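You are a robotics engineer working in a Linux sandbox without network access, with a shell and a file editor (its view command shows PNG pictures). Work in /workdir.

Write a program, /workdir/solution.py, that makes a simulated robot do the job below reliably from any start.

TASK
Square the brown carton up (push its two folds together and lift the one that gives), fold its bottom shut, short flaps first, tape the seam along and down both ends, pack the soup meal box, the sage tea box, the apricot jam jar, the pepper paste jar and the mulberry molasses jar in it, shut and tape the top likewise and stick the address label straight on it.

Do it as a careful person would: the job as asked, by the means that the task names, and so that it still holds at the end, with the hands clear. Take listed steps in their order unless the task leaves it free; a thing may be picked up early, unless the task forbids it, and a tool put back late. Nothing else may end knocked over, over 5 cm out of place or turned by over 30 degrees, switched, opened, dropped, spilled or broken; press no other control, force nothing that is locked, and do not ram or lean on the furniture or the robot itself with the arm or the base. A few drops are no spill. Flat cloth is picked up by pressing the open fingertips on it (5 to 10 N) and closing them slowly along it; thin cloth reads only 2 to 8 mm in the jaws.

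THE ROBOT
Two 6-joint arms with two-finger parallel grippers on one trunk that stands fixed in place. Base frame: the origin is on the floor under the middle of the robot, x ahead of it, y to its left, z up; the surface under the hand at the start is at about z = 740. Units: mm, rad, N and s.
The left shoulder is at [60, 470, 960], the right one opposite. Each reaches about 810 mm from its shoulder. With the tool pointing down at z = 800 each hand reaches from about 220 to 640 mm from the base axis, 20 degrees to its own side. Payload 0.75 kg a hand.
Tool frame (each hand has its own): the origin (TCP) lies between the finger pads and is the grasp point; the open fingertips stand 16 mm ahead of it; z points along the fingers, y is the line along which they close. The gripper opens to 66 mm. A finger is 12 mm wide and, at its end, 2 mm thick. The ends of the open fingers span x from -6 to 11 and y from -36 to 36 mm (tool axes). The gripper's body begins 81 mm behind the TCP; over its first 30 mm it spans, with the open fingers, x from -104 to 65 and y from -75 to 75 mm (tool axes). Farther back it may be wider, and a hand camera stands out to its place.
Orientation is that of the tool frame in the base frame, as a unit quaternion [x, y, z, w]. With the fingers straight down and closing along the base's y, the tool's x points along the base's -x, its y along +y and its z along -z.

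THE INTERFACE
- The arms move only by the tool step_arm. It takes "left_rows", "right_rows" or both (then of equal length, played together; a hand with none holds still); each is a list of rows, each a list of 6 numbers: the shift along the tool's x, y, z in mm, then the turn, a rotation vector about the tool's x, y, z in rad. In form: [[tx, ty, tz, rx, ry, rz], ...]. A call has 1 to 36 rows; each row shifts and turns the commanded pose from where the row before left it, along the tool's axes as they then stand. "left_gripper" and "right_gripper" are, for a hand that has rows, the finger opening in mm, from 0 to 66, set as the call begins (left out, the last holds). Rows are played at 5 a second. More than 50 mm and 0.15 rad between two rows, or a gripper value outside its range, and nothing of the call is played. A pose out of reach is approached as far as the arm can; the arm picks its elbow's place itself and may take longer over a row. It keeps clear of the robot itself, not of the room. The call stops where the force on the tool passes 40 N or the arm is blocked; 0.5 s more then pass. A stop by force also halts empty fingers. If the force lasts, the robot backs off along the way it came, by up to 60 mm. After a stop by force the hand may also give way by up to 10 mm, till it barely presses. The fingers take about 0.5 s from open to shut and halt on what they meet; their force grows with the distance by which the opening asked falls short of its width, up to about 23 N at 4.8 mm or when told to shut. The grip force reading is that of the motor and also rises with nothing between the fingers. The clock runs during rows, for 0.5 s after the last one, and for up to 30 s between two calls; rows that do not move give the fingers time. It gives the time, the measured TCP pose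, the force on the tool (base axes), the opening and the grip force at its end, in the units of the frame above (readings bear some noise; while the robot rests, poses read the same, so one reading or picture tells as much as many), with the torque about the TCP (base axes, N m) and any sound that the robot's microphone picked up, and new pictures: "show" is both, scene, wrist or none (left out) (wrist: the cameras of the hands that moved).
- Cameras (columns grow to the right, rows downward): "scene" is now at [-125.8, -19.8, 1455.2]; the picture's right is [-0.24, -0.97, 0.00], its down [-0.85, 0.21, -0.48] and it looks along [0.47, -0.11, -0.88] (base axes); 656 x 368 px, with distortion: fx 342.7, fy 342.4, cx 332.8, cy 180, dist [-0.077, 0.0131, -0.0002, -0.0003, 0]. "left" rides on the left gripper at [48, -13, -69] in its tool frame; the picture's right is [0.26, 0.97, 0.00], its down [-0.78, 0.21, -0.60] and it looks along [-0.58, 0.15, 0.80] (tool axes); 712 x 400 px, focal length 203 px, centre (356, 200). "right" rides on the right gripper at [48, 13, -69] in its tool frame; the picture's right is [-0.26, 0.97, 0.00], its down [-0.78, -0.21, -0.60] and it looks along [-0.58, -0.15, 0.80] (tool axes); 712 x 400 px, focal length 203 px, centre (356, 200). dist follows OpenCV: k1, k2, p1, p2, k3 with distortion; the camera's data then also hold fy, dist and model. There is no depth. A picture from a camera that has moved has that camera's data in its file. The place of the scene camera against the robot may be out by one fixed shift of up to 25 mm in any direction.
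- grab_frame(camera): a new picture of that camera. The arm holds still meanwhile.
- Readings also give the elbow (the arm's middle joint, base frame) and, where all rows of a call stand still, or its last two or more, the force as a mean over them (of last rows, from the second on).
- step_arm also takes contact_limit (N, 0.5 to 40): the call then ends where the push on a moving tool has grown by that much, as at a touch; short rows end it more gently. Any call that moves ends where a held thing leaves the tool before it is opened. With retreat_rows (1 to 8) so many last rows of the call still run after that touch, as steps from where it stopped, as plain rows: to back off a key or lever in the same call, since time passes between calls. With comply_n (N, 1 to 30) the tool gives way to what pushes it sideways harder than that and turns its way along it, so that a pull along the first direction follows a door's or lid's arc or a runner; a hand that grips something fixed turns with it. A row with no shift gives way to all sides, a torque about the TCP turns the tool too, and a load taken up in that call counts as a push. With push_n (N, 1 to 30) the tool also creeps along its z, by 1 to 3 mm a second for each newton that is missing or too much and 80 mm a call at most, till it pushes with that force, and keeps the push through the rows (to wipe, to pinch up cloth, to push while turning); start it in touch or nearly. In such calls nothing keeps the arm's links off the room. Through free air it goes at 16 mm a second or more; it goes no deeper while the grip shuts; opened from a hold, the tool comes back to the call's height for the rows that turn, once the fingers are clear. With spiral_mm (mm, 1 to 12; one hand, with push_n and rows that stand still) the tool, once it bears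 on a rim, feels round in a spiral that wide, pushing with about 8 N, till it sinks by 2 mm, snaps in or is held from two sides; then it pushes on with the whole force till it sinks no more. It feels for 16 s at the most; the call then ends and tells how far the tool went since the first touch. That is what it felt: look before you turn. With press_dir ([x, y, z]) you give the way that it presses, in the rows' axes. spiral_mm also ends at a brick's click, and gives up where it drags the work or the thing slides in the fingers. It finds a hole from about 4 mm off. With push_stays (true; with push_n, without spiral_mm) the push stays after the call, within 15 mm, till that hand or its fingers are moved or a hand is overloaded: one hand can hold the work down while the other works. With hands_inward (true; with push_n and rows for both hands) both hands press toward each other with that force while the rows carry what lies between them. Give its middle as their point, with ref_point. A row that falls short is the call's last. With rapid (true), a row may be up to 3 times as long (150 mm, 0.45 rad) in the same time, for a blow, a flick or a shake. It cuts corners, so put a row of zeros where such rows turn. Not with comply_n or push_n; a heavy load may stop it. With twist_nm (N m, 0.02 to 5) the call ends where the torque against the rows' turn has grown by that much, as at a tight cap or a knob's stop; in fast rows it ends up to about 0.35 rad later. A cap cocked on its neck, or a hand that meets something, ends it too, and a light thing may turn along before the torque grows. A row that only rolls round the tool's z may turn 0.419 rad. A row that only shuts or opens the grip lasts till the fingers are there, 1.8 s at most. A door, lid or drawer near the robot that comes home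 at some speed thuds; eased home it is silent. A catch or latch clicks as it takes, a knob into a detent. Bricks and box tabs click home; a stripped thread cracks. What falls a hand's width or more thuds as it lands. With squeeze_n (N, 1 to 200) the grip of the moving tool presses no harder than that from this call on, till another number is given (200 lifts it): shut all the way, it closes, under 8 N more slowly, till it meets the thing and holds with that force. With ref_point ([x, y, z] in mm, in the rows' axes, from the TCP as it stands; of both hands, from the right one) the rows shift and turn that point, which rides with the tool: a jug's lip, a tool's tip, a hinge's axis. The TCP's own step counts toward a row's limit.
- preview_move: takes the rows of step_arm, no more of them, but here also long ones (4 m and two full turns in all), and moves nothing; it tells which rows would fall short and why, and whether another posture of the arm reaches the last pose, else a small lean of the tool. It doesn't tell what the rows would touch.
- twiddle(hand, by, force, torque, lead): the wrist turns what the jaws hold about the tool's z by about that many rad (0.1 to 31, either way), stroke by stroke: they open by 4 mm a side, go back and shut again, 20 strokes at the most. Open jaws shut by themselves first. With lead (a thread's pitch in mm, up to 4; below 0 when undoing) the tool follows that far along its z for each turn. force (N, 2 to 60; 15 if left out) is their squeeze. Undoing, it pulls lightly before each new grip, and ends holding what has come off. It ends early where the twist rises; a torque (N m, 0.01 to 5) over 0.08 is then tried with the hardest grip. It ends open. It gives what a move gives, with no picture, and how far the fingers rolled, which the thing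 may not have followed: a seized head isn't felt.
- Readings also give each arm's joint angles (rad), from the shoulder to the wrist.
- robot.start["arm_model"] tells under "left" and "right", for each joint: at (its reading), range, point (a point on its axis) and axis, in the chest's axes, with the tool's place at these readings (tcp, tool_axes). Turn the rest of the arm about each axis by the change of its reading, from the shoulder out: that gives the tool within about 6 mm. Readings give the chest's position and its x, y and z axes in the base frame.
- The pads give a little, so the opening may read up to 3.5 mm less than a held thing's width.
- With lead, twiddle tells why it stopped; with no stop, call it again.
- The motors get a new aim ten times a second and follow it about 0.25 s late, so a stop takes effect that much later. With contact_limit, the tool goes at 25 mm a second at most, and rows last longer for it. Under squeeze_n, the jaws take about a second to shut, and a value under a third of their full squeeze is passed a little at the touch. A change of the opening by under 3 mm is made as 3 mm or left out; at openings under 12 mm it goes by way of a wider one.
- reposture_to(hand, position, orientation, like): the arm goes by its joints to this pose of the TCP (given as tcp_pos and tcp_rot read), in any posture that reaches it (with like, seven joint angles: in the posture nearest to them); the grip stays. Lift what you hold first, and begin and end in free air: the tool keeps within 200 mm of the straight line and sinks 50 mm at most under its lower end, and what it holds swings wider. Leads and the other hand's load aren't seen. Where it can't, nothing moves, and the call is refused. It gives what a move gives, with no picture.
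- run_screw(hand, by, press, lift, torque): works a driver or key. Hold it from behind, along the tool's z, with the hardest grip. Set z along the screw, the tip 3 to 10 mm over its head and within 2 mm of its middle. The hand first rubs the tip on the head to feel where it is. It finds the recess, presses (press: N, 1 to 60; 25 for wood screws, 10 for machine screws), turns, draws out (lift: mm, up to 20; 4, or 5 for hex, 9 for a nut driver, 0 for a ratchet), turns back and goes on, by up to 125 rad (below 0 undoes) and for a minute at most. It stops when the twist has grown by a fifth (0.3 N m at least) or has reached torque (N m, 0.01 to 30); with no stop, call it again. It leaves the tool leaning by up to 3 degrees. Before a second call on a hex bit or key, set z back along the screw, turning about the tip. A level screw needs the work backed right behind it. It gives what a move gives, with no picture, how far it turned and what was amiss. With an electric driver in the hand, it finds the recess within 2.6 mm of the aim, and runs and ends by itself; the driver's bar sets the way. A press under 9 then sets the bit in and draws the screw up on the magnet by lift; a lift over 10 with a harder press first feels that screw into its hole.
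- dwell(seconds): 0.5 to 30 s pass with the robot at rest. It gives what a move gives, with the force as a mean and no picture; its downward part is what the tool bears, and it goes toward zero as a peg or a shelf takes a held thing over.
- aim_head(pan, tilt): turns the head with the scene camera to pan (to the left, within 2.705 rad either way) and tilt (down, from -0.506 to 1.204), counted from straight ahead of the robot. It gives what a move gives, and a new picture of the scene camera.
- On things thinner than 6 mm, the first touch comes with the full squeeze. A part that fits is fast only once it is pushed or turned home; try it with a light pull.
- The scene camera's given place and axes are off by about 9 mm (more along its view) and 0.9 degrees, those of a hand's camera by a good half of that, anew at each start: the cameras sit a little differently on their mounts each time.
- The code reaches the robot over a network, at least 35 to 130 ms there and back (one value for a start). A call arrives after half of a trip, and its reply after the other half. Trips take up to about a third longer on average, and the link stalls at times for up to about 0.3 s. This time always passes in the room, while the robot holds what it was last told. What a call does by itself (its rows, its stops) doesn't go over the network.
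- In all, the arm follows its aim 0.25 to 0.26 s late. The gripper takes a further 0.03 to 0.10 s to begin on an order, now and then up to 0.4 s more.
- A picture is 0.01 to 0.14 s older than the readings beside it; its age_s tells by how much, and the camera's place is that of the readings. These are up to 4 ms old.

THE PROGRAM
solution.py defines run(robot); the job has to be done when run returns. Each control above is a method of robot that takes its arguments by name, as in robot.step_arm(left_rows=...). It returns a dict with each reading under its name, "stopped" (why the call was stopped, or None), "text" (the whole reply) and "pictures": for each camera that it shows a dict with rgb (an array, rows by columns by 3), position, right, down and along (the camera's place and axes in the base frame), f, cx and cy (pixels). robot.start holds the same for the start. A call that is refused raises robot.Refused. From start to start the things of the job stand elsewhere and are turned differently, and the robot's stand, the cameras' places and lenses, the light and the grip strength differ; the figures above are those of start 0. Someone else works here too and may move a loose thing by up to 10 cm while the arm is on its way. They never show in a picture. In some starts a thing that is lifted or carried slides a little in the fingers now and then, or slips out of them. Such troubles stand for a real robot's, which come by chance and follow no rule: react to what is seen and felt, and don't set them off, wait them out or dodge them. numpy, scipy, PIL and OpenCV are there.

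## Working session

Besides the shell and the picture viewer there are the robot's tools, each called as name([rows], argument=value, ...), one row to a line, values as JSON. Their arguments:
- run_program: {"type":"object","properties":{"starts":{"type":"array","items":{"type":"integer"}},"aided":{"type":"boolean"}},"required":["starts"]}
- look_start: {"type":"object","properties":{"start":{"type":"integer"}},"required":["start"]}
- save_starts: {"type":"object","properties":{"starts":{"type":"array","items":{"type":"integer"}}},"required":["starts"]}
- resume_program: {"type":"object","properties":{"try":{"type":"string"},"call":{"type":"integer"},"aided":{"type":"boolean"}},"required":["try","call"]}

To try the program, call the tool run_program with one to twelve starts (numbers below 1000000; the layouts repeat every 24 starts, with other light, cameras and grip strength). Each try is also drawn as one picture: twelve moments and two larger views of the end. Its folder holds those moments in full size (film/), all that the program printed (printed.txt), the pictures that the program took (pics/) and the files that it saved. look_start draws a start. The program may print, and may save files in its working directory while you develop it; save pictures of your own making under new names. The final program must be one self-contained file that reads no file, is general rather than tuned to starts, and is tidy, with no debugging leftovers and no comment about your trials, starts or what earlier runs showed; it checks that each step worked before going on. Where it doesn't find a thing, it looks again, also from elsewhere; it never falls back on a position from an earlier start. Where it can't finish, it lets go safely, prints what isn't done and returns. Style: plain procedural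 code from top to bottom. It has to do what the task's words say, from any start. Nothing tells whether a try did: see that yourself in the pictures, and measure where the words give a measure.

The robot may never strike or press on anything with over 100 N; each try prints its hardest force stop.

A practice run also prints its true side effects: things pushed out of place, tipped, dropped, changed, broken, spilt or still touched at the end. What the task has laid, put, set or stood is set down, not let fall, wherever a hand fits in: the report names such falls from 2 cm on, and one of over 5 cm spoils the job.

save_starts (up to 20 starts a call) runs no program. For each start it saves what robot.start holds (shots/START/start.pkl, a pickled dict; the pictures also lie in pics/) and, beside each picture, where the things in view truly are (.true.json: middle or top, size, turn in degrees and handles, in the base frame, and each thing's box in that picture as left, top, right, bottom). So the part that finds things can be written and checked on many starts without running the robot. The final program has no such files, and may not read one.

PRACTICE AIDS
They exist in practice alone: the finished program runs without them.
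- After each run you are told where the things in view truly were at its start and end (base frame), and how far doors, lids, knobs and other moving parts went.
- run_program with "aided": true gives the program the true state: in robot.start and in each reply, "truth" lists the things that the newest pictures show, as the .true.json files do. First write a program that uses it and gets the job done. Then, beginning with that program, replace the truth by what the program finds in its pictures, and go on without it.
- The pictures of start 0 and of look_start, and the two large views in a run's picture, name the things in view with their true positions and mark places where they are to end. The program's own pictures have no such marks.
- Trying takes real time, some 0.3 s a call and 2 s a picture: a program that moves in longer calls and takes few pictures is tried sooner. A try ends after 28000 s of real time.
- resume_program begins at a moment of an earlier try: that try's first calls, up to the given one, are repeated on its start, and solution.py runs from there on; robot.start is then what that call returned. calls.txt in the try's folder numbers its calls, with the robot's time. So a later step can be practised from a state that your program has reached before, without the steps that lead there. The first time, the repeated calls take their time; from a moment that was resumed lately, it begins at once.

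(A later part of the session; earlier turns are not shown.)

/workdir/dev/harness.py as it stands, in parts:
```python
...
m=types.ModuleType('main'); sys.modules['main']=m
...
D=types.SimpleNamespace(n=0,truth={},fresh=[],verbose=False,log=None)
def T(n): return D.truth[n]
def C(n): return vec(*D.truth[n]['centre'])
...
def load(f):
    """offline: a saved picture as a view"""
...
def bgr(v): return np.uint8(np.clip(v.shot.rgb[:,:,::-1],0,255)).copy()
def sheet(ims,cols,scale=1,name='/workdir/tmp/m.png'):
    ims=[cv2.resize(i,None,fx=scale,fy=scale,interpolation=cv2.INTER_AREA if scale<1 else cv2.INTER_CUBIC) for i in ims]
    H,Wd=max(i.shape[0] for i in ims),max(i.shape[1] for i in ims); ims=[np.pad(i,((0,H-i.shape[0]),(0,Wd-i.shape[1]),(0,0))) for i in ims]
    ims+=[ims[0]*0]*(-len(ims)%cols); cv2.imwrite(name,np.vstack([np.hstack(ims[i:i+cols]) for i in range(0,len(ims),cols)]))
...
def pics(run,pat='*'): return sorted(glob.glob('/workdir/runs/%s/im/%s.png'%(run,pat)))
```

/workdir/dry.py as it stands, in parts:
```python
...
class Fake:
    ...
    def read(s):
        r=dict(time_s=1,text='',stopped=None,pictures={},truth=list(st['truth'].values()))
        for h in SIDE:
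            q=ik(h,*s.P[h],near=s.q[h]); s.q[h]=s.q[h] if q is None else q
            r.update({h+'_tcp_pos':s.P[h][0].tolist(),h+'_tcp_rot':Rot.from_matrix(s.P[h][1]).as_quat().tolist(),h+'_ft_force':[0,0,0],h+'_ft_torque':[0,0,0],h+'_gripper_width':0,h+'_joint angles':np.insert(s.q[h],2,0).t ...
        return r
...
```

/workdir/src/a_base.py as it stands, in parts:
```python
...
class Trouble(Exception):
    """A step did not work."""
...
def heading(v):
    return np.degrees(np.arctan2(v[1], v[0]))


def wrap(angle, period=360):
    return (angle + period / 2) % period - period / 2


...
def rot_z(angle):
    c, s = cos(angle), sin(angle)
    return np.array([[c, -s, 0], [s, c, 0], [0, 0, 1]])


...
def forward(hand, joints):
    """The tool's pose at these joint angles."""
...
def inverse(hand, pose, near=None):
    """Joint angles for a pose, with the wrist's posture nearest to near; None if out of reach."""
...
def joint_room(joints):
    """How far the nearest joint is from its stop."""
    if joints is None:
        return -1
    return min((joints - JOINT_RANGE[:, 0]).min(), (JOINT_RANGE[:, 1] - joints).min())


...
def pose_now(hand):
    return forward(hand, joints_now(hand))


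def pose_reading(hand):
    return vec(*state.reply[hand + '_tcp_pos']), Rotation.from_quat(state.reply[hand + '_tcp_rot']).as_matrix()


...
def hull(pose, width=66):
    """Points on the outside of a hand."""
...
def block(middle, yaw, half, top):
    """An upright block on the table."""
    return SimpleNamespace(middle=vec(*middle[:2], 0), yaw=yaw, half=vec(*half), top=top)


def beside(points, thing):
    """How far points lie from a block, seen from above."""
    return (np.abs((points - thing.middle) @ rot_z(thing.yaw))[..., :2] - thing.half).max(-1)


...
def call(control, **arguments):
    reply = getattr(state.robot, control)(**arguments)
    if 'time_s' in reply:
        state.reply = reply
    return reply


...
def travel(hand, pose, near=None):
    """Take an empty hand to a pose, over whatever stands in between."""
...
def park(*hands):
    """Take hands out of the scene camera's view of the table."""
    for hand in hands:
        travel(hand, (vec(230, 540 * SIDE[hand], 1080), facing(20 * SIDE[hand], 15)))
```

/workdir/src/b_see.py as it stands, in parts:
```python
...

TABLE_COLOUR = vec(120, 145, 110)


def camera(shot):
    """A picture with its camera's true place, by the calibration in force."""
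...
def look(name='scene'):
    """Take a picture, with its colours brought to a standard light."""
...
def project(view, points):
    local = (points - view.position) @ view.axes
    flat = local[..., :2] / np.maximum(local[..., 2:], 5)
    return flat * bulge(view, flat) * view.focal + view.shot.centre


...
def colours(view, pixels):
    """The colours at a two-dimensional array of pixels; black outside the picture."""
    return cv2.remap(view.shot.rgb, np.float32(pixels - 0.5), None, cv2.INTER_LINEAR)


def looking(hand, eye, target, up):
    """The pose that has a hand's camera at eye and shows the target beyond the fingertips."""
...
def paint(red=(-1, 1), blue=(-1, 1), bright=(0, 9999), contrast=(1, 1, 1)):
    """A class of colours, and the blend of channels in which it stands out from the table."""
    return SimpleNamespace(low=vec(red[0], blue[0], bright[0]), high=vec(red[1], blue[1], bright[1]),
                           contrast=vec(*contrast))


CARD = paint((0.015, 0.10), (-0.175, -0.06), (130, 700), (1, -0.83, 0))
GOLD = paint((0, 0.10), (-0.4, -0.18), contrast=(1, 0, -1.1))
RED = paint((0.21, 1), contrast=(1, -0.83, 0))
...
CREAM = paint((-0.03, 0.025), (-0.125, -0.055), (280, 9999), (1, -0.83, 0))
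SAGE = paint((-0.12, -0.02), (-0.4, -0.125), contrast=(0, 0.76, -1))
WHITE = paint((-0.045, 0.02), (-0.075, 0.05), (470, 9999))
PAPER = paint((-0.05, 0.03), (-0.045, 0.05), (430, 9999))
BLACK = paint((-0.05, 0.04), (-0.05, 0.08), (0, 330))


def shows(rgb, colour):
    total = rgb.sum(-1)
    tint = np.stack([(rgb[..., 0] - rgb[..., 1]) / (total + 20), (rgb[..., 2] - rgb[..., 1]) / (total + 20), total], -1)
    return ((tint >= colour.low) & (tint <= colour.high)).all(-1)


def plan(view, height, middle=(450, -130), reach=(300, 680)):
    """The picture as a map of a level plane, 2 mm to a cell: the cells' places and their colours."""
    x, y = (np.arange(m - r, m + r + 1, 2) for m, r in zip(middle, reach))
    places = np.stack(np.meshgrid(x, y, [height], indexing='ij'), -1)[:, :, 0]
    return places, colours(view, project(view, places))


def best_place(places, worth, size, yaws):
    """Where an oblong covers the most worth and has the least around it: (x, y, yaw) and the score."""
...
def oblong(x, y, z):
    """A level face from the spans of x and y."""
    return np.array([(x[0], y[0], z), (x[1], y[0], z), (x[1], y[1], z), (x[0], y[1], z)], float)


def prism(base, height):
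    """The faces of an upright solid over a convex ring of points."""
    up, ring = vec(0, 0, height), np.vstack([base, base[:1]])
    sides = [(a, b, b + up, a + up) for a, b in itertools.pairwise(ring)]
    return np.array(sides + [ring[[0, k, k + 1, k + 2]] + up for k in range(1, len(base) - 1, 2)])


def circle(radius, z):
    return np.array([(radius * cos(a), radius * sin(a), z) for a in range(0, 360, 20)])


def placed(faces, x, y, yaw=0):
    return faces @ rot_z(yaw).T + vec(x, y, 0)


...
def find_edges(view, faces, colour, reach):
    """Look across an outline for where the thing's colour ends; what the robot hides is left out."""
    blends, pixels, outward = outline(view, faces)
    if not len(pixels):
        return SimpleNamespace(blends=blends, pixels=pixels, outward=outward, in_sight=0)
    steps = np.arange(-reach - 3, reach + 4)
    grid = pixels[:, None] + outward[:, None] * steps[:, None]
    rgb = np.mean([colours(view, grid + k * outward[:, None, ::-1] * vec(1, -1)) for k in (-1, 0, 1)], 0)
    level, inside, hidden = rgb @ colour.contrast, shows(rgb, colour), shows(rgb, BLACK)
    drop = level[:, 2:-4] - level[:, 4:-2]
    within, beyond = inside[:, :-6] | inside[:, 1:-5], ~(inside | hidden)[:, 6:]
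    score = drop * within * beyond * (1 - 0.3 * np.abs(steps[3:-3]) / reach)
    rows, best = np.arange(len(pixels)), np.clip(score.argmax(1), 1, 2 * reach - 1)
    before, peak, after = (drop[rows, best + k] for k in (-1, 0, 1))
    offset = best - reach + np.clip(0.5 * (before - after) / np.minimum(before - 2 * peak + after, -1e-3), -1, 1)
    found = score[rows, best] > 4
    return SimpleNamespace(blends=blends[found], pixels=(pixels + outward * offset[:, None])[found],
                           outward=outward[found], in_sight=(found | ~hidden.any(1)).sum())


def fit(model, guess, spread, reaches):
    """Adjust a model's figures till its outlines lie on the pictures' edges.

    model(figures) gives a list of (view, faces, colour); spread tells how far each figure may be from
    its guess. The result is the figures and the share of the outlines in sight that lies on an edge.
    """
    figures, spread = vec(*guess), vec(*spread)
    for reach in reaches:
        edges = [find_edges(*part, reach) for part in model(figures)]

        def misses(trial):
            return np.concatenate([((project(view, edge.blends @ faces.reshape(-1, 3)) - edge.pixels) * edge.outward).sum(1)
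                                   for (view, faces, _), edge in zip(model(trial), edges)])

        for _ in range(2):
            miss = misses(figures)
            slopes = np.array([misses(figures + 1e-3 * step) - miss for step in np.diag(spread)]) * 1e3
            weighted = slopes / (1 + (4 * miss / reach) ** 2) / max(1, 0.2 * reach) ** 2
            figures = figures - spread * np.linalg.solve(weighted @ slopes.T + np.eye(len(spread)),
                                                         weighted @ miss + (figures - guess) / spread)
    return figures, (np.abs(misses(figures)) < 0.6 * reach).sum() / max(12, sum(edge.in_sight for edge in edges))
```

```bash
cd /workdir; cat > tmp/t.py <<'E'
import sys; sys.path.insert(0,'/workdir/dev')
from harness import *
ims=[]
for s in (0,1,3,4,9,10):
    v=load(pics('076_start%d'%s)[16]); ims.append(bgr(v)[20:290,60:600])
sheet(ims,2,1)
E
python3 tmp/t.py
```

```text
(no output)
```

View /workdir/tmp/m.png

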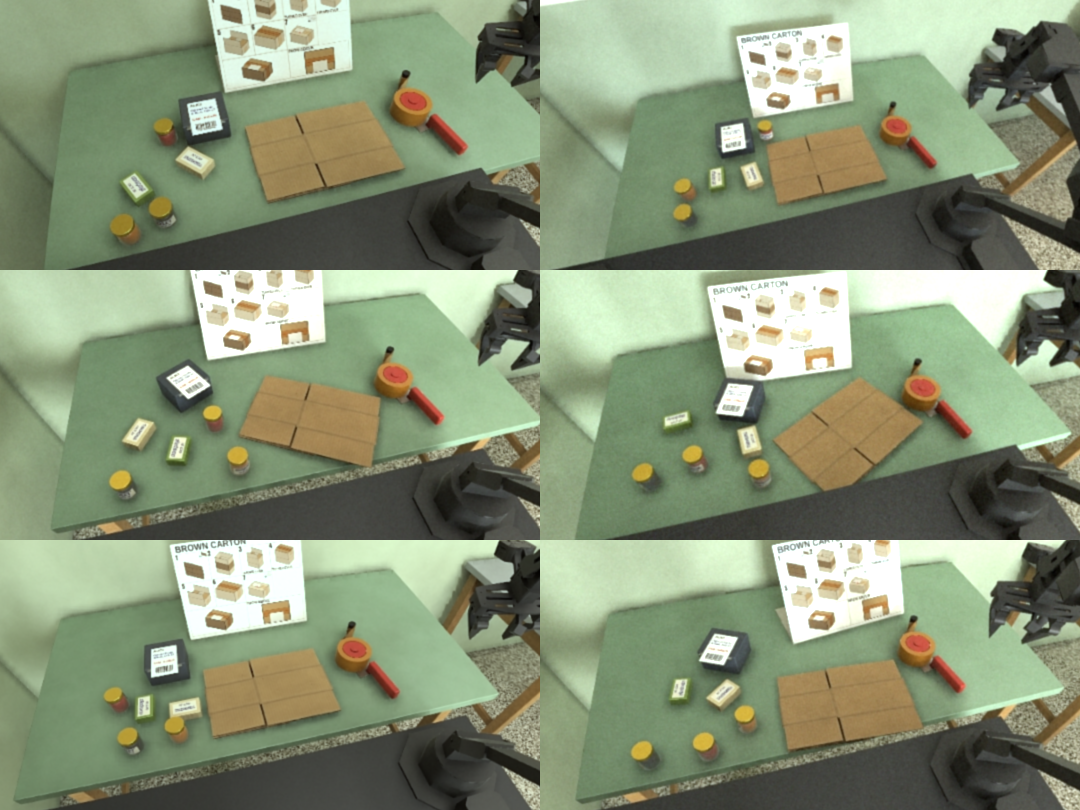

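```bash
cd /workdir; cat > tmp/t.py <<'E'
import sys; sys.path.insert(0,'/workdir/dev')
from harness import *
ims=[]
for s in (0,4):
    for k in (22,23):
        v=load(pics('076_start%d'%s)[k]); ims.append(bgr(v)[:,80:640])
    print(T('red tape gun'))
sheet(ims,2,1)
E
python3 tmp/t.py
```

```text
{'name': 'red tape gun', 'centre': [414.0, -606.0, 769.0], 'size': [307.0, 125.0, 58.0], 'yaw': 10.0, 'tilt': 0, 'foot_top_z': [740.0, 798.0], 'handles': [[325.0, -639.0, 769.0]]}
{'name': 'red tape gun', 'centre': [414.0, -506.0, 769.0], 'size': [307.0, 125.0, 58.0], 'yaw': 10.0, 'tilt': 0, 'foot_top_z': [740.0, 798.0], 'handles': [[325.0, -539.0, 769.0]]}
```

View /workdir/tmp/m.png

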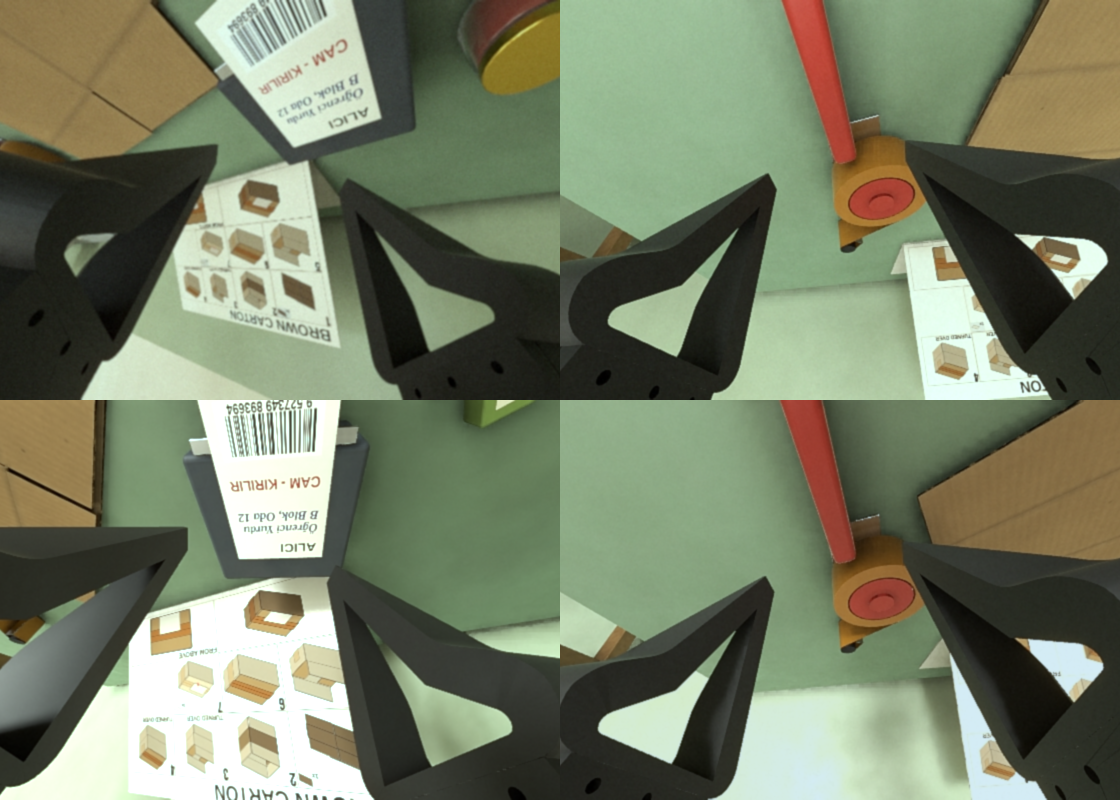

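```bash
cd /workdir; cat > tmp/t.py <<'E'
import sys; sys.path.insert(0,'/workdir/dev')
from harness import *
V=[]
for s in (0,1,3,4,7,9,10,11):
    P=pics('076_start%d'%s)
    vs=[load(P[k]) for k in (16,23)]; g=C('red tape gun'); V.append((vs,g))
    print(s,g,state.errors['scene']*vec(1,1,1,57,57,57,100))
def model(f):
    x0,x1,yc,w,zc,h,hx,hy,r,hz=f[:10]
    out=[]
    for i,(vs,g) in enumerate(V):
        H=prism(oblong((x0,x1),(yc-w/2,yc+w/2),zc-h/2),h); U=prism(circle(r,hz-3)+vec(hx,hy,0),3)
        for j,v in enumerate(vs): out.append((v,placed(np.concatenate([H,U]),g[0]+f[10+4*i+2*j],g[1]+f[11+4*i+2*j],10),RED))
    return out
f,sh=fit(model,[-153,-28,-17,26,769,30,35,7.5,36,798]+[0]*32,[10,10,5,5,1,8,5,5,5,3]+[2,2,2,2]*8,(8,5,3,3))
print(f[:10],sh); print(f[10:].reshape(8,4))
def model(f):
    w,l,z=f[:3]; out=[]
    for i,(vs,t) in enumerate(V):
        for j,v in enumerate(vs): out.append((v,placed(np.array([oblong((-l/2,l/2),(-w/2,w/2),z)]),t['centre'][0]+f[3+4*i+2*j],t['centre'][1]+f[4+4*i+2*j],t['yaw']+90),paint((-.05,.03),(-.07,.05),(430,9999))))
    return out
V=[]
for s in (0,1,3,4,7,9,10,11):
    P=pics('076_start%d'%s)
    vs=[load(P[k]) for k in (16,22)]; V.append((vs,T('address label')))
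f,sh=fit(model,[76,114,815]+[0]*32,[3,3,1]+[5]*32,(10,5,3,3))
print(f[:3],sh); print(f[3:].reshape(8,4))
E
python3 tmp/t.py
```

```text
0 [ 414. -606.  769.] [-7.8  0.1 -0.1  0.2  0.4 -0.7 -0.9]
1 [ 414. -506.  769.] [-4.4 -4.7  6.2 -0.2  0.2 -0.1 -1. ]
3 [ 464. -556.  769.] [ 0.9 12.1  4.5  0.3 -0.   0.7 -0.8]
4 [ 414. -506.  769.] [ 9.4  8.2 -7.1  0.7  0.1  0.3  1.6]
7 [ 414. -606.  769.] [ 4.8  0.5 12.8  0.5 -0.9 -0.9 -1. ]
9 [ 464. -456.  769.] [ 5.8  0.3 -0.6 -0.1  0.5  0.5  0.9]
10 [ 464. -556.  769.] [-13.9 -10.8  12.8  -0.1   0.2  -1.   -2.6]
11 [ 414. -506.  769.] [-2.1 10.1  1.8  0.3  0.3  0.7 -0.5]
[-154.   -25.2  -19.1   21.1  770.    27.3   35.7    8.    35.8  795.5] 0.9557805007991476
[[ 2.8 -0.5  3.4  3.6]
 [ 0.9 -2.8 -3.  -1.5]
 [-1.8 -2.  -1.3  3. ]
 [ 1.1  0.7  1.2  1.6]
 [ 2.6 -3.2  0.3 -0.1]
 [ 2.7  0.4  3.2  3.2]
 [-5.7 -2.8 -3.1  0.8]
 [-2.2 -0.1 -1.1 -0.4]]
[ 77.  115.6 815.4] 0.927536231884058
[[-1.3  3.2 -0.5  4.8]
 [ 1.6  6.8 -5.1  2.1]
 [ 7.3  4.3  0.7 -1.3]
 [ 1.7  7.9  2.2  5.3]
 [ 3.2  8.9 -1.  -2.1]
 [ 5.3  3.4 -1.1  1.8]
 [ 2.2  6.6 -5.1  0.7]
 [ 2.   3.  -3.5  2. ]]
```

```bash
cd /workdir; python3 - <<'E'
import re
s=open('src/b_see.py').read()
s=s.replace("PAPER = paint((-0.05, 0.03), (-0.045, 0.05), (430, 9999))","PAPER = paint((-0.05, 0.03), (-0.06, 0.05), (430, 9999))")
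s=s.replace("BLACK = paint((-0.05, 0.04), (-0.05, 0.08), (0, 330))","BLACK = paint((-0.05, 0.04), (-0.05, 0.08), (0, 330))\nGREEN = paint((-0.1, -0.045), (-0.125, -0.05), (200, 700))")
open('src/b_see.py','w').write(s)
E
cat > src/c_survey.py <<'E'


# ---------------------------------------------------------------- survey and calibration

# The flat carton about the middle of its lower long wall; its folds lie at y = 110 and y = -260.
FLAT = np.concatenate([prism(oblong((-127.5, 127.5), (-108, 111), TABLE + 1), 3.5),
                       prism(oblong((-127.5, 127.5), (-261, -42), TABLE + 9.5), 3.5),
                       [oblong((-124, 124), (-42, 111), TABLE + 9) + np.outer((3, 3, -2.5, -2.5), (0, 0, 1))],
                       [oblong((-124, 124), (-261, -108), TABLE + 4) + np.outer((3.5, 3.5, -3, -3), (0, 0, 1))]])
# The red parts of the lying tape gun about the middle of its handle.
GUN = np.concatenate([prism(oblong((-64, 65), (-12.5, 8.5), TABLE + 16), 27.5),
                      prism(circle(36, TABLE + 52.5) + vec(126, 25, 0), 3)])
LABEL = np.array([oblong((-57.5, 57.5), (-38.5, 38.5), TABLE + 75)])
LID = prism(circle(26, TABLE + 50), 11)
GOODS = {'soup meal box': (52, 85, 28), 'sage tea box': (50, 80, 26), 'apricot jam jar': (52, 52, 61),
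         'pepper paste jar': (52, 52, 61), 'mulberry molasses jar': (52, 52, 61)}
JARS = [name for name in GOODS if 'jar' in name]


def shape_of(name):
    """The faces and the colour by which a thing is measured."""
    if name in JARS:
        return LID, GOLD
    if name in GOODS:
        width, length, height = GOODS[name]
        box = prism(oblong((-width / 2, width / 2), (-length / 2, length / 2), TABLE), height)
        return box, SAGE if 'tea' in name else CREAM
    return {'flat carton': (FLAT, CARD), 'tape gun': (GUN, RED), 'label': (LABEL, PAPER)}[name]


def measure(view, name, guess):
    """x, y and yaw of a thing that is roughly at guess; None if its outline is not there."""
    faces, colour = shape_of(name)
    place, share = fit(lambda f: [(view, placed(faces, *f), colour)], guess, (12, 12, 0.1 if name in JARS else 8),
                       (6, 4, 3) if view.shot.name == 'scene' else (14, 7, 3))
    return place if share > 0.3 else None


def find_flat_carton(view):
    places, rgb = plan(view, TABLE + 8)
    (x, y, yaw), score = best_place(places, shows(rgb, CARD), (254, 372), range(-60, 61, 5))
    return measure(view, 'flat carton', (x - 75 * sin(yaw), y + 75 * cos(yaw), yaw)) if score > 0.4 else None


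def find_gun(view):
    places, rgb = plan(view, TABLE + 40)
    guess, score = best_place(places, shows(rgb, RED), (130, 26), range(-60, 61, 5))
    return measure(view, 'tape gun', guess) if score > 0.4 else None


def find_label(view):
    places, rgb = plan(view, TABLE + 75, (560, 80), (160, 300))
    paper = cv2.morphologyEx(np.uint8(shows(rgb, PAPER)), cv2.MORPH_CLOSE, np.ones((7, 7)))
    guess, score = best_place(places, paper - 1.0 * shows(rgb, BLACK), (114, 76), range(-60, 61, 5))
    return measure(view, 'label', guess) if score > 0.7 else None


def find_leaflet(view):
    """The room behind the foot of the stand-up leaflet."""
    places, rgb = plan(view, TABLE, (720, -130), (190, 600))
    paper = cv2.morphologyEx(np.uint8(shows(rgb, PAPER)), cv2.MORPH_CLOSE, np.ones((9, 25))) > 0
    foot = paper[10:] & ~paper[:-10] & np.roll(paper, -30, 0)[10:]
    (x, y, yaw), _ = best_place(places[10:], foot, (20, 280), range(-40, 41, 4))
    return block((x + 60 * cos(yaw), y + 60 * sin(yaw)), yaw, (70, 165), TABLE + 230)


def find_good(view, name, near=None, but=()):
    """x, y and yaw of a box, or of any jar, that stands on the table outside the blocks in but; or None."""
    size = GOODS[name]
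    level = TABLE + (size[2] - 2 if name in JARS else size[2] / 2 + 4)
    places, rgb = plan(view, level, *([(450, 120), (220, 320)] if near is None else [near[:2], (80, 80)]))
    if name in JARS:
        worth = 1.0 * shows(rgb, GOLD)
    else:
        pale, sage = shows(rgb, CREAM) | shows(rgb, WHITE), shows(rgb, SAGE)
        worth = 1.5 * sage + 0.5 * pale if 'tea' in name else pale - 1.5 * sage
    worth[places[..., 0] < state.table_front + 10] = 0
    for thing in but:
        worth[beside(places, thing) < 0] = 0
    guess, score = best_place(places, worth, size[:2], [0] if name in JARS else range(-90, 90, 10))
    return measure(view, name, guess) if score > 0.35 else None


def jar_tint(view, place):
    """How much redder and yellower than grey a jar is below its lid."""
    toward = heading(view.position[:2] - place[:2])
    spots = [[vec(*place[:2], TABLE + z) + 25 * rot_z(toward + a)[:, 0] for a in range(-40, 41, 10)] for z in range(10, 40, 4)]
    red, green, blue = colours(view, project(view, np.array(spots))).mean((0, 1))
    return vec(red - green, green - blue) / (red + green + blue)


def note_place(name, place):
    """Enter where a thing stands, and the room that it takes."""
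    state.places[name] = x, y, yaw = place = vec(*place)
    if name in GOODS:
        state.things[name] = block(place, yaw, vec(*GOODS[name][:2]) / 2, TABLE + GOODS[name][2])
    else:
        middle, half, top = {'flat carton': ((0, -75), (128, 187), 14), 'tape gun': ((90, 17), (155, 63), 58),
                             'label': ((15, 0), (72, 60), 76)}[name]
        state.things[name] = block(placed(vec(*middle, 0), x, y, yaw), yaw, half, TABLE + top)


def views_from_elsewhere():
    """A picture from the head, and then more from other places for as long as they are asked for."""
    yield look()
    for pan, tilt in ((0.1, 0.9), (-0.55, 0.9), (-0.25, 0.93)):
        call('aim_head', pan=pan, tilt=tilt)
        yield look()
    for hand, y in (('left', 250), ('left', 20), ('right', -450)):
        travel(hand, looking(hand, vec(340, y + 60 * SIDE[hand], 1060), vec(460, y, TABLE), vec(1, 0, 0)))
        view = look(hand)
        park(hand)
        yield view


def survey():
    """Find the carton, the gun, the label and the goods."""
    finders = {'flat carton': find_flat_carton, 'tape gun': find_gun, 'label': find_label}
    for view in views_from_elsewhere():
        if 'leaflet' not in state.things:
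            state.things['leaflet'] = find_leaflet(view)
            places, rgb = plan(view, TABLE, (300, -100), (150, 350))
            state.table_front = places[np.argmax(shows(rgb, GREEN).mean(1) > 0.25), 0, 0]
        for name in [*finders, *JARS, 'sage tea box', 'soup meal box']:
            if name not in state.places:
                known = [thing for other, thing in state.things.items() if other != 'unknown']
                place = finders[name](view) if name in finders else find_good(view, name, but=known)
                if place is not None:
                    note_place(name, place)
        missing = [name for name in [*finders, *GOODS] if name not in state.places]
        if not missing:
            break
    else:
        raise Trouble(f'the {missing[0]} is nowhere to be seen')
    del state.things['unknown']
    jars = sorted((state.places[name] for name in JARS), key=lambda place: jar_tint(view, place)[0])
    jars[1:] = sorted(jars[1:], key=lambda place: jar_tint(view, place)[1])
    for name, place in zip(reversed(JARS), jars):
        note_place(name, place)


def viewpoints(hand, target, count):
    """Postures that show the target to a hand's camera and differ as much as they can."""
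    choices = []
    for x, y, z, up in itertools.product(range(230, 500, 60), range(-560, 261, 80), (930, 1000, 1070), range(0, 360, 45)):
        distance = np.linalg.norm(vec(x, y, z) - target)
        if distance < min(2 * (z - TABLE), 420 + 40 * SIDE[hand]):
            pose = looking(hand, vec(x, y, z), target, rot_z(up)[:, 0])
            joints, points = inverse(hand, pose), hull(pose)
            if (joint_room(joints) > 0.25 and joints[4] > 0.4 and abs(joints[3]) < 1.5
                    and points[:, 2].min() > TABLE + 140 and 150 < points[:, 0].min() and points[:, 0].max() < 560):
                choices.append(joints)
    chosen = choices[:1]
    while len(chosen) < count:
        gaps = np.linalg.norm((np.array(choices)[:, None] - chosen) * vec(2, 2, 2, 1.5, 2, 0.7), axis=2)
        chosen.append(choices[gaps.min(1).argmax()])
    return sorted(chosen, key=lambda joints: joints[5])


def fit_errors(shots, names, reaches):
    """Adjust the joints' zeros, the cameras' mounts and these things' places to fit all pictures."""
    def model(figures):
        state.errors = dict(zip(('scene', 'left', 'right'), np.split(figures[:31], (7, 19))))
        things = [(placed(shape_of(name)[0], *place), shape_of(name)[1]) for name, place in zip(names, figures[31:].reshape(-1, 3))]
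        return [(view, *thing) for view in map(camera, shots) for thing in things]

    places = np.concatenate([state.places[name] for name in names])
    arm = (0.02, 0.015, 0.015, 0.05, 0.035, 0.035, 4, 4, 5, 0.006, 0.006, 0.006)
    spread = (10, 10, 12, 0.01, 0.01, 0.01, 0.015, *arm, *arm, *(25, 25, 3) * len(names))
    figures, share = fit(model, np.r_[np.zeros(31), places], spread, reaches, np.concatenate([*state.errors.values(), places]))
    model(figures)
    for name, place in zip(names, figures[31:].reshape(-1, 3)):
        note_place(name, place)
    return share


def calibrate():
    """Work out how the arms' readings and the cameras' given places are off, from views of the table."""
    shots = [look().shot]
    for hand in SIDE:
        for joints in viewpoints(hand, state.things['flat carton'].middle + vec(0, 0, TABLE), 7):
            travel(hand, forward(hand, joints))
            shots.append(look(hand).shot)
        park(hand)
    fit_errors(shots, ['flat carton'], (36, 20, 10, 5, 3))
    for name in ['tape gun', 'label', *GOODS]:
        place = measure(camera(shots[0]), name, state.places[name])
        note_place(name, state.places[name] if place is None else place)
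    share = fit_errors(shots, ['flat carton', 'tape gun', 'label', *JARS], (6, 3, 3))
    for hand in SIDE:
        state.aim[hand] = forward(hand, inverse(hand, state.order[hand]) + state.errors[hand][:6])
    return share
E
python3 - <<'E'
s=open('/workdir/src/b_see.py').read()
s=s.replace("def fit(model, guess, spread, reaches):","def fit(model, guess, spread, reaches, start=None):")
s=s.replace("    figures, spread = vec(*guess), vec(*spread)\n","    figures, spread = vec(*(guess if start is None else start)), vec(*spread)\n")
open('/workdir/src/b_see.py','w').write(s)
E
cat > src/z_run.py <<'E'


# ---------------------------------------------------------------- the job

def start_up(robot):
    state.robot, state.reply, state.places, state.gains = robot, robot.start, {}, {}
    state.things = {'unknown': block((450, 0), 0, (250, 900), TABLE + 80)}
    state.errors = {'scene': np.zeros(7), 'left': np.zeros(12), 'right': np.zeros(12)}
    state.aim = {hand: pose_now(hand) for hand in SIDE}
    state.order = {hand: pose_reading(hand) for hand in SIDE}


def get_ready():
    park('left', 'right')
    call('aim_head', pan=-0.25, tilt=0.93)
E
cat >> dev/harness.py <<'E'
def terr():
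    """errors of the noted places against the truth"""
    out=[]
    for n,p in state.places.items():
        k={'flat carton':'brown carton','tape gun':'red tape gun','label':'address label'}.get(n,n)
        if k not in D.truth: continue
        t=T(k); c=vec(*(t['handles'][0] if 'gun' in k else t['centre'])); e=p[:2]-c[:2]
        a=wrap(p[2]-t['yaw']-(90 if n in('flat carton','label') else 0),180)
        out.append('%s(%.0f,%.0f%s)'%(n[:4],*e,'' if 'jar' in n else ',%.0f'%a))
    return ' '.join(out)
E
cat > tmp/t.py <<'E'
import sys; sys.path.insert(0,'/workdir/dev')
from harness import *
for s in (0,1,3,4,7,9,10,11):
    P=pics('076_start%d'%s); t0=time.time()
    vs=[load(p) for p in P[:16]]
    load(P[16]); truth=dict(D.truth)
    state.errors={'scene': np.zeros(7), 'left': np.zeros(12), 'right': np.zeros(12)}; state.places={}; state.things={'unknown':0}
    shots=[v.shot for v in vs[1:]]
    m.views_from_elsewhere=lambda: [camera(shots[0])]
    try: survey()
    except Trouble as e: print(s,e,terr()); continue
    L=state.things['leaflet']; print(s,'front',state.table_front,'leaflet',L.middle,L.yaw,terr(),[(100*jar_tint(camera(shots[0]),state.places[n])).round().tolist() for n in JARS])
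    sh=fit_errors(shots, ['flat carton'], (36, 20, 10, 5, 3))
    for name in ['tape gun', 'label', *GOODS]:
        place = measure(camera(shots[0]), name, state.places[name])
        note_place(name, state.places[name] if place is None else place)
    print('   %.2f'%sh,terr())
    sh=fit_errors(shots, ['flat carton', 'tape gun', 'label', *JARS], (6, 3, 3))
    print('   %.2f'%sh,terr(),state.errors['scene']*vec(1,1,1,57,57,57,100),'%.0fs'%(time.time()-t0))
E
python3 tmp/t.py
```

```text
0 front 236 leaflet [ 772. -386.    0.] 0.0 flat(21,5,1) tape(31,3,0) labe(20,5,-10) apri(10,8) pepp(17,12) mulb(12,8) sage(15,11,1) soup(17,9,-0) [[9.0, 14.0], [17.0, 7.0], [-1.0, 5.0]]
   0.87 flat(1,-1,0) tape(6,-4,0) labe(8,-3,-10) apri(-2,5) pepp(1,5) mulb(-2,4) sage(1,6,1) soup(1,3,-1)
   0.81 flat(0,1,0) tape(6,-2,0) labe(3,1,-6) apri(-3,8) pepp(1,8) mulb(-3,7) sage(1,6,1) soup(1,3,-1) [-9.3 -1.5  7.8  0.2  0.7 -0.5 -0.5] 7s
1 front 222 leaflet [ 742. -268.    0.] 0.0 flat(3,8,-0) tape(7,14,-2) labe(4,14,2) apri(-2,7) pepp(-2,10) mulb(-2,6) sage(3,9,-0) soup(1,8,-0) [[8.0, 11.0], [0.0, 2.0], [-4.0, 5.0]]
   0.90 flat(-2,-1,0) tape(6,-3,-0) labe(1,10,3) apri(-7,4) pepp(-4,3) mulb(-8,3) sage(-2,4,-1) soup(-4,2,0)
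   0.88 flat(-3,-1,0) tape(2,-3,-0) labe(-2,4,1) apri(-4,6) pepp(-0,1) mulb(-5,5) sage(-2,4,-1) soup(-4,2,0) [-5.9 -7.4 12.4  0.   0.4 -0.1 -0.5] 7s
3 front 242 leaflet [ 816. -314.    0.] 0.0 flat(-8,-21,0) tape(-9,-18,-1) labe(-3,-23,-2) apri(142,22) pepp(-160,-63) mulb(-6,-21) sage(-4,-20,1) soup(-6,-22,1) [[11.0, 6.0], [1.0, 5.0], [-1.0, 5.0]]
   0.89 flat(-3,4,1) tape(5,1,0) labe(-7,1,-9) apri(142,22) pepp(-161,-38) mulb(-6,-21) sage(-21,-32,1) soup(-27,-24,1)
   0.80 flat(-3,5,1) tape(5,3,1) labe(-1,9,-4) apri(145,28) pepp(-158,-38) mulb(-7,-9) sage(-21,-32,1) soup(-27,-24,1) [-3.1 14.4  4.   0.1 -0.1  1.3 -0.6] 7s
4 front 212 leaflet [ 719.9 -230.2    0. ] -4.0 flat(-2,-23,-1) tape(5,-35,-0) labe(13,-13,0) apri(-4,-12) pepp(-0,-6) mulb(-2,-2) sage(5,-6,-2) soup(1,-13,-1) [[1.0, 5.0], [3.0, 5.0], [-2.0, 4.0]]
   0.83 flat(2,-1,0) tape(10,-4,-1) labe(5,4,0) apri(-2,2) pepp(-4,4) mulb(-6,5) sage(-0,7,-0) soup(-0,3,-0)
   0.81 flat(2,-0,0) tape(8,-2,0) labe(1,6,1) apri(-0,3) pepp(0,7) mulb(-1,10) sage(-0,7,-0) soup(-0,3,-0) [8.7 4.6 1.6 0.7 0.4 0.8 2. ] 11s
7 front 192 leaflet [ 710.7 -261.5    0. ] 12.0 flat(-20,4,2) tape(-9,15,-1) labe(-35,11,3) apri(-32,5) pepp(-31,-1) mulb(-43,0) sage(-33,-2,3) soup(-35,2,1) [[6.0, 11.0], [-0.0, 5.0], [-3.0, 6.0]]
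   0.89 flat(1,-2,0) tape(7,-4,1) labe(-16,12,2) apri(-4,2) pepp(-5,2) mulb(-5,5) sage(-43,-14,-1) soup(-3,3,-0)
   0.84 flat(1,-1,0) tape(5,-2,0) labe(0,7,3) apri(-1,3) pepp(-2,5) mulb(1,6) sage(-43,-14,-1) soup(-3,3,-0) [ 3.4  1.5 19.2  0.6 -0.8 -1.1 -0.3] 8s
9 front 248 leaflet [ 810. -238.    0.] 0.0 flat(4,-1,-1) tape(8,-9,-1) labe(20,5,-2) apri(2,6) pepp(9,11) mulb(3,10) sage(10,10,-1) soup(6,5,-0) [[9.0, 13.0], [15.0, 6.0], [-2.0, 5.0]]
   0.84 flat(0,2,0) tape(8,-1,1) labe(6,9,1) apri(-4,4) pepp(-4,7) mulb(-5,6) sage(-1,7,0) soup(-2,5,1)
   0.80 flat(0,3,0) tape(6,0,0) labe(5,8,-1) apri(-1,3) pepp(0,6) mulb(-2,6) sage(-1,7,0) soup(-2,5,1) [11.9 -2.8 -1.4  0.1  0.8  0.5  0.5] 8s
10 the flat carton is nowhere to be seen tape(10,40,-1) labe(4,21,3) apri(-42,267) pepp(60,-88) mulb(-8,-132) sage(4,17,2) soup(3,21,1)
11 front 224 leaflet [ 713.4 -265.6    0. ] 8.0 flat(5,-18,-1) tape(3,-19,-2) labe(19,-19,2) apri(10,-12) pepp(7,-11) mulb(4,-15) sage(7,-12,-1) soup(8,-16,-1) [[13.0, 17.0], [3.0, 6.0], [-2.0, 5.0]]
   0.83 flat(-1,2,-0) tape(-4,-1,-2) labe(21,-21,2) apri(10,-12) pepp(7,-11) mulb(-8,6) sage(-5,-14,-3) soup(8,-16,-1)
   0.80 flat(-3,3,-0) tape(1,0,-0) labe(18,9,6) apri(-1,13) pepp(-3,12) mulb(-4,6) sage(-5,-14,-3) soup(8,-16,-1) [ 1.2  7.9  5.   0.4  0.7  0.9 -0.9] 8s
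```

```bash
cd /workdir; python3 - <<'E'
s=open('/workdir/src/c_survey.py').read()
a=s.index('def fit_errors')
s=s[:a]+'''def calibrate():
    """Work out how the arms' readings and the cameras' given places are off, from views of the flat carton."""
    for view in views_from_elsewhere():
        place = find_flat_carton(view)
        if place is not None:
            break
    else:
        raise Trouble('the carton is nowhere to be seen')
    shots = [view.shot]
    for hand in SIDE:
        for joints in viewpoints(hand, placed(vec(0, -75, TABLE), *place), 7):
            travel(hand, forward(hand, joints))
            shots.append(look(hand).shot)
        park(hand)
    share = fit_errors(shots, place)
    for hand in SIDE:
        state.aim[hand] = forward(hand, inverse(hand, state.order[hand]) + state.errors[hand][:6])
    return share


def fit_errors(shots, place):
    """Adjust the joints' zeros and the cameras' mounts till all pictures show the flat carton in one place."""
    def model(figures):
        state.errors = dict(zip(('scene', 'left', 'right'), np.split(figures[3:], (7, 19))))
        return [(camera(shot), placed(FLAT, *figures[:3]), CARD) for shot in shots]

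    arm = (0.02, 0.015, 0.015, 0.05, 0.035, 0.035, 4, 4, 5, 0.006, 0.006, 0.006)
    figures, share = fit(model, (*place, *np.zeros(31)), (25, 25, 3, 10, 10, 12, 0.01, 0.01, 0.01, 0.015, *arm, *arm),
                         (36, 20, 10, 5, 3, 3))
    model(figures)
    return share
'''
s=s.replace("""(12, 12, 0.1 if name in JARS else 8),
                       (6, 4, 3) if view.shot.name == 'scene' else (14, 7, 3))""","""(12, 12, 0.1 if name in JARS else 8),
                       (5, 4, 3) if view.shot.name == 'scene' and name in GOODS else (14, 7, 3))""")
open('/workdir/src/c_survey.py','w').write(s)
s=open('/workdir/src/b_see.py').read()
s=s.replace("def fit(model, guess, spread, reaches, start=None):","def fit(model, guess, spread, reaches):")
s=s.replace("    figures, spread = vec(*(guess if start is None else start)), vec(*spread)\n","    figures, spread = vec(*guess), vec(*spread)\n")
s=s.replace("(pixels + outward * offset[:, None])[found]","(pixels + outward * (offset[:, None] + EDGE_LOSS))[found]")
s=s.replace("TABLE_COLOUR = vec(120, 145, 110)\n","TABLE_COLOUR = vec(120, 145, 110)\nEDGE_LOSS = 0.5  # pixels by which a thing's colour ends inside its shaded edge\n")
open('/workdir/src/b_see.py','w').write(s)
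E
cat > tmp/t.py <<'E'
import sys; sys.path.insert(0,'/workdir/dev')
from harness import *
import itertools
ims=[]
for loss in (0.0,0.5,0.9):
  m.EDGE_LOSS=loss
  for s in (0,1,3,4,7,9,10,11):
    P=pics('076_start%d'%s); t0=time.time()
    vs=[load(p) for p in P[:24]]
    load(P[16]); truth=dict(D.truth)
    state.errors={'scene': np.zeros(7), 'left': np.zeros(12), 'right': np.zeros(12)}; state.places={}; state.things={'unknown':0}
    shots=[v.shot for v in vs[1:16]]
    sh=fit_errors(shots,find_flat_carton(camera(shots[0])))
    m.views_from_elsewhere=lambda: [camera(shots[0])]
    try: survey()
    except Trouble as e: print(s,e,terr()); continue
    a=terr()
    for n,k in list(zip(GOODS,range(17,22)))+[('label',22),('tape gun',23)]:
        t=T({'tape gun':'red tape gun','label':'address label'}.get(n,n))
        if 'jar' in n: state.places[n][:2]=t['centre'][:2]
        p=measure(camera(vs[k].shot),n,state.places[n])
        if p is not None: state.places[n]=p
        else: del state.places[n]
    print(loss,s,'%.2f'%sh,a[:48],'|',terr()[14:])
    if loss==0:
        for n,k in zip(JARS,(19,20,21)):
            v=camera(shots[0]); u=project(v,C(n)).astype(int); ims.append(bgr(v)[u[1]-24:u[1]+24,u[0]-20:u[0]+20])
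sheet(ims,12,2.5)
E
python3 tmp/t.py
```

```text
0.0 0 0.86 flat(1,-1,0) tape(7,-4,0) labe(7,6,2) apri(-4,4) | ape(5,3,0) labe(0,1,0) apri(3,1) pepp(2,1) mulb(2,1) sage(2,1,-0) soup(2,1,-0)
0.0 1 0.90 flat(-2,-1,0) tape(6,-3,-1) labe(1,10,3) apri(-7 | tape(-1,-1,0) labe(-6,1,1) apri(-6,-1) pepp(-4,1) mulb(-6,-1) sage(-6,0,0) soup(-4,-0,0)
0.0 3 0.89 flat(-3,4,1) tape(5,1,0) labe(-1,12,-1) apri(143 | ape(5,6,1) apri(-4,1) pepp(-5,0) mulb(-5,-1) sage(-6,2,1) soup(-8,0,2)
0.0 4 0.83 flat(2,-1,0) tape(11,-3,0) labe(2,6,2) apri(-2,2 | ape(3,1,0) labe(0,4,1) apri(2,-0) pepp(2,1) mulb(2,1) sage(1,3,0) soup(1,2,-0)
0.0 7 0.89 flat(1,-2,0) tape(7,-4,0) labe(4,10,2) apri(-3,3 | ape(2,-1,0) labe(-0,-4,1) apri(0,-2) pepp(2,-3) mulb(4,-5) sage(3,-4,0) soup(1,-4,1)
0.0 9 0.83 flat(0,2,0) tape(8,-0,1) labe(5,6,-0) apri(-3,5) | pe(6,2,0) labe(-1,0,1) apri(0,0) pepp(1,0) mulb(1,-0) sage(0,1,0) soup(0,1,0)
0.0 10 0.82 flat(-2,-1,-1) tape(-3,-4,-1) labe(11,2,3) apri( |  tape(-1,-0,-1) apri(-1,-1) pepp(2,-1) mulb(5,-1) sage(1,-3,-1) soup(-0,-2,-0)
0.0 11 0.82 flat(-1,2,-0) tape(1,-1,-1) labe(13,1,-6) apri(0 | tape(2,1,0) labe(10,-0,-1) apri(-1,-1) pepp(0,-0) mulb(-2,1) sage(-1,2,-0) soup(-4,1,0)
0.5 0 0.87 flat(2,-1,0) tape(7,-2,1) labe(-2,1,-1) apri(0,2 | ape(5,2,0) labe(1,1,-0) apri(3,2) pepp(2,2) mulb(3,2) sage(2,2,-0) soup(2,2,-0)
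0.5 1 0.89 flat(-3,-1,0) tape(5,-1,-0) labe(-0,4,1) apri(-6 | tape(-1,-1,0) labe(-5,1,1) apri(-6,-0) pepp(-3,1) mulb(-6,-1) sage(-6,1,0) soup(-4,0,0)
0.5 3 0.89 flat(-4,5,1) tape(4,4,1) labe(1,13,1) apri(-6,4) | ape(4,6,1) apri(-5,0) pepp(-6,0) mulb(-5,-1) sage(-6,2,1) soup(-8,-0,2)
0.5 4 0.84 flat(2,-1,0) tape(10,-1,0) labe(-7,4,0) apri(-0, | ape(3,1,0) labe(-6,6,-1) apri(2,-0) pepp(3,1) mulb(2,2) sage(1,3,-0) soup(2,2,-0)
0.5 7 0.89 flat(1,-1,1) tape(8,-1,1) labe(4,9,1) apri(-3,1) | ape(2,-1,0) labe(0,-4,1) apri(1,-2) pepp(2,-3) mulb(4,-4) sage(2,-3,0) soup(1,-4,1)
0.5 9 0.84 flat(-1,3,0) tape(7,2,1) labe(4,7,0) apri(-2,4)  | ape(5,3,0) labe(-2,0,1) apri(-0,0) pepp(0,0) mulb(0,0) sage(-1,1,1) soup(-1,2,0)
0.5 10 0.83 flat(-2,-1,-1) tape(-4,-1,-1) labe(-0,5,3) apri( |  tape(-1,0,-1) apri(-1,-0) pepp(2,-0) mulb(4,-0) sage(1,-3,-1) soup(-0,-1,-0)
0.5 11 0.83 flat(-0,2,-0) tape(0,1,-1) labe(14,4,1) apri(-0, | tape(3,0,0) labe(11,0,0) apri(-0,-0) pepp(1,-1) mulb(-1,1) sage(-0,2,-1) soup(-3,1,-0)
0.9 0 0.86 flat(2,-1,0) tape(8,-1,1) labe(7,-2,-1) apri(2,- | ape(4,2,0) labe(4,0,-1) apri(4,2) pepp(2,2) mulb(3,2) sage(3,2,-0) soup(3,2,-0)
0.9 1 0.89 flat(-3,0,0) tape(6,2,-0) labe(-3,6,2) apri(-5,- | ape(-1,-1,0) labe(-4,1,-0) apri(-5,1) mulb(-5,0) sage(-5,2,0) soup(-3,1,0)
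0.9 3 0.88 flat(-3,4,1) tape(4,5,1) labe(2,8,-1) apri(-4,1) | ape(4,5,1) apri(-4,0) pepp(-5,-0) mulb(-4,-2) sage(-5,1,-0) soup(-6,-1,2)
0.9 4 0.84 flat(2,-1,0) tape(10,1,1) labe(-5,4,4) apri(1,-2 | ape(3,1,0) labe(-4,6,0) apri(2,0) pepp(3,1) mulb(2,2) sage(1,4,-0) soup(2,2,-0)
0.9 7 0.88 flat(1,-0,1) tape(9,0,1) labe(-1,7,1) apri(-2,-1 | ape(2,-1,0) labe(-0,-3,1) apri(1,-2) pepp(3,-3) mulb(4,-4) sage(3,-3,0) soup(2,-4,1)
0.9 9 0.82 flat(-2,4,0) tape(6,4,1) labe(1,1,-2) apri(-2,3) | ape(4,4,0) labe(-2,-0,1) apri(-1,0) pepp(0,0) mulb(0,0) sage(-1,1,1) soup(-1,2,1)
0.9 10 0.83 flat(-2,-1,-1) tape(-5,0,-1) labe(-3,2,3) apri(- |  tape(-2,0,-1) apri(-1,-0) pepp(2,0) mulb(4,-0) sage(1,-3,-1) soup(-0,-2,-0)
0.9 11 0.81 flat(0,2,-0) tape(-1,2,-1) labe(12,-1,-5) apri(2 | ape(3,0,0) labe(11,-0,-1) apri(1,-0) pepp(3,-1) mulb(-1,0) sage(1,1,-1) soup(-2,1,-1)
```

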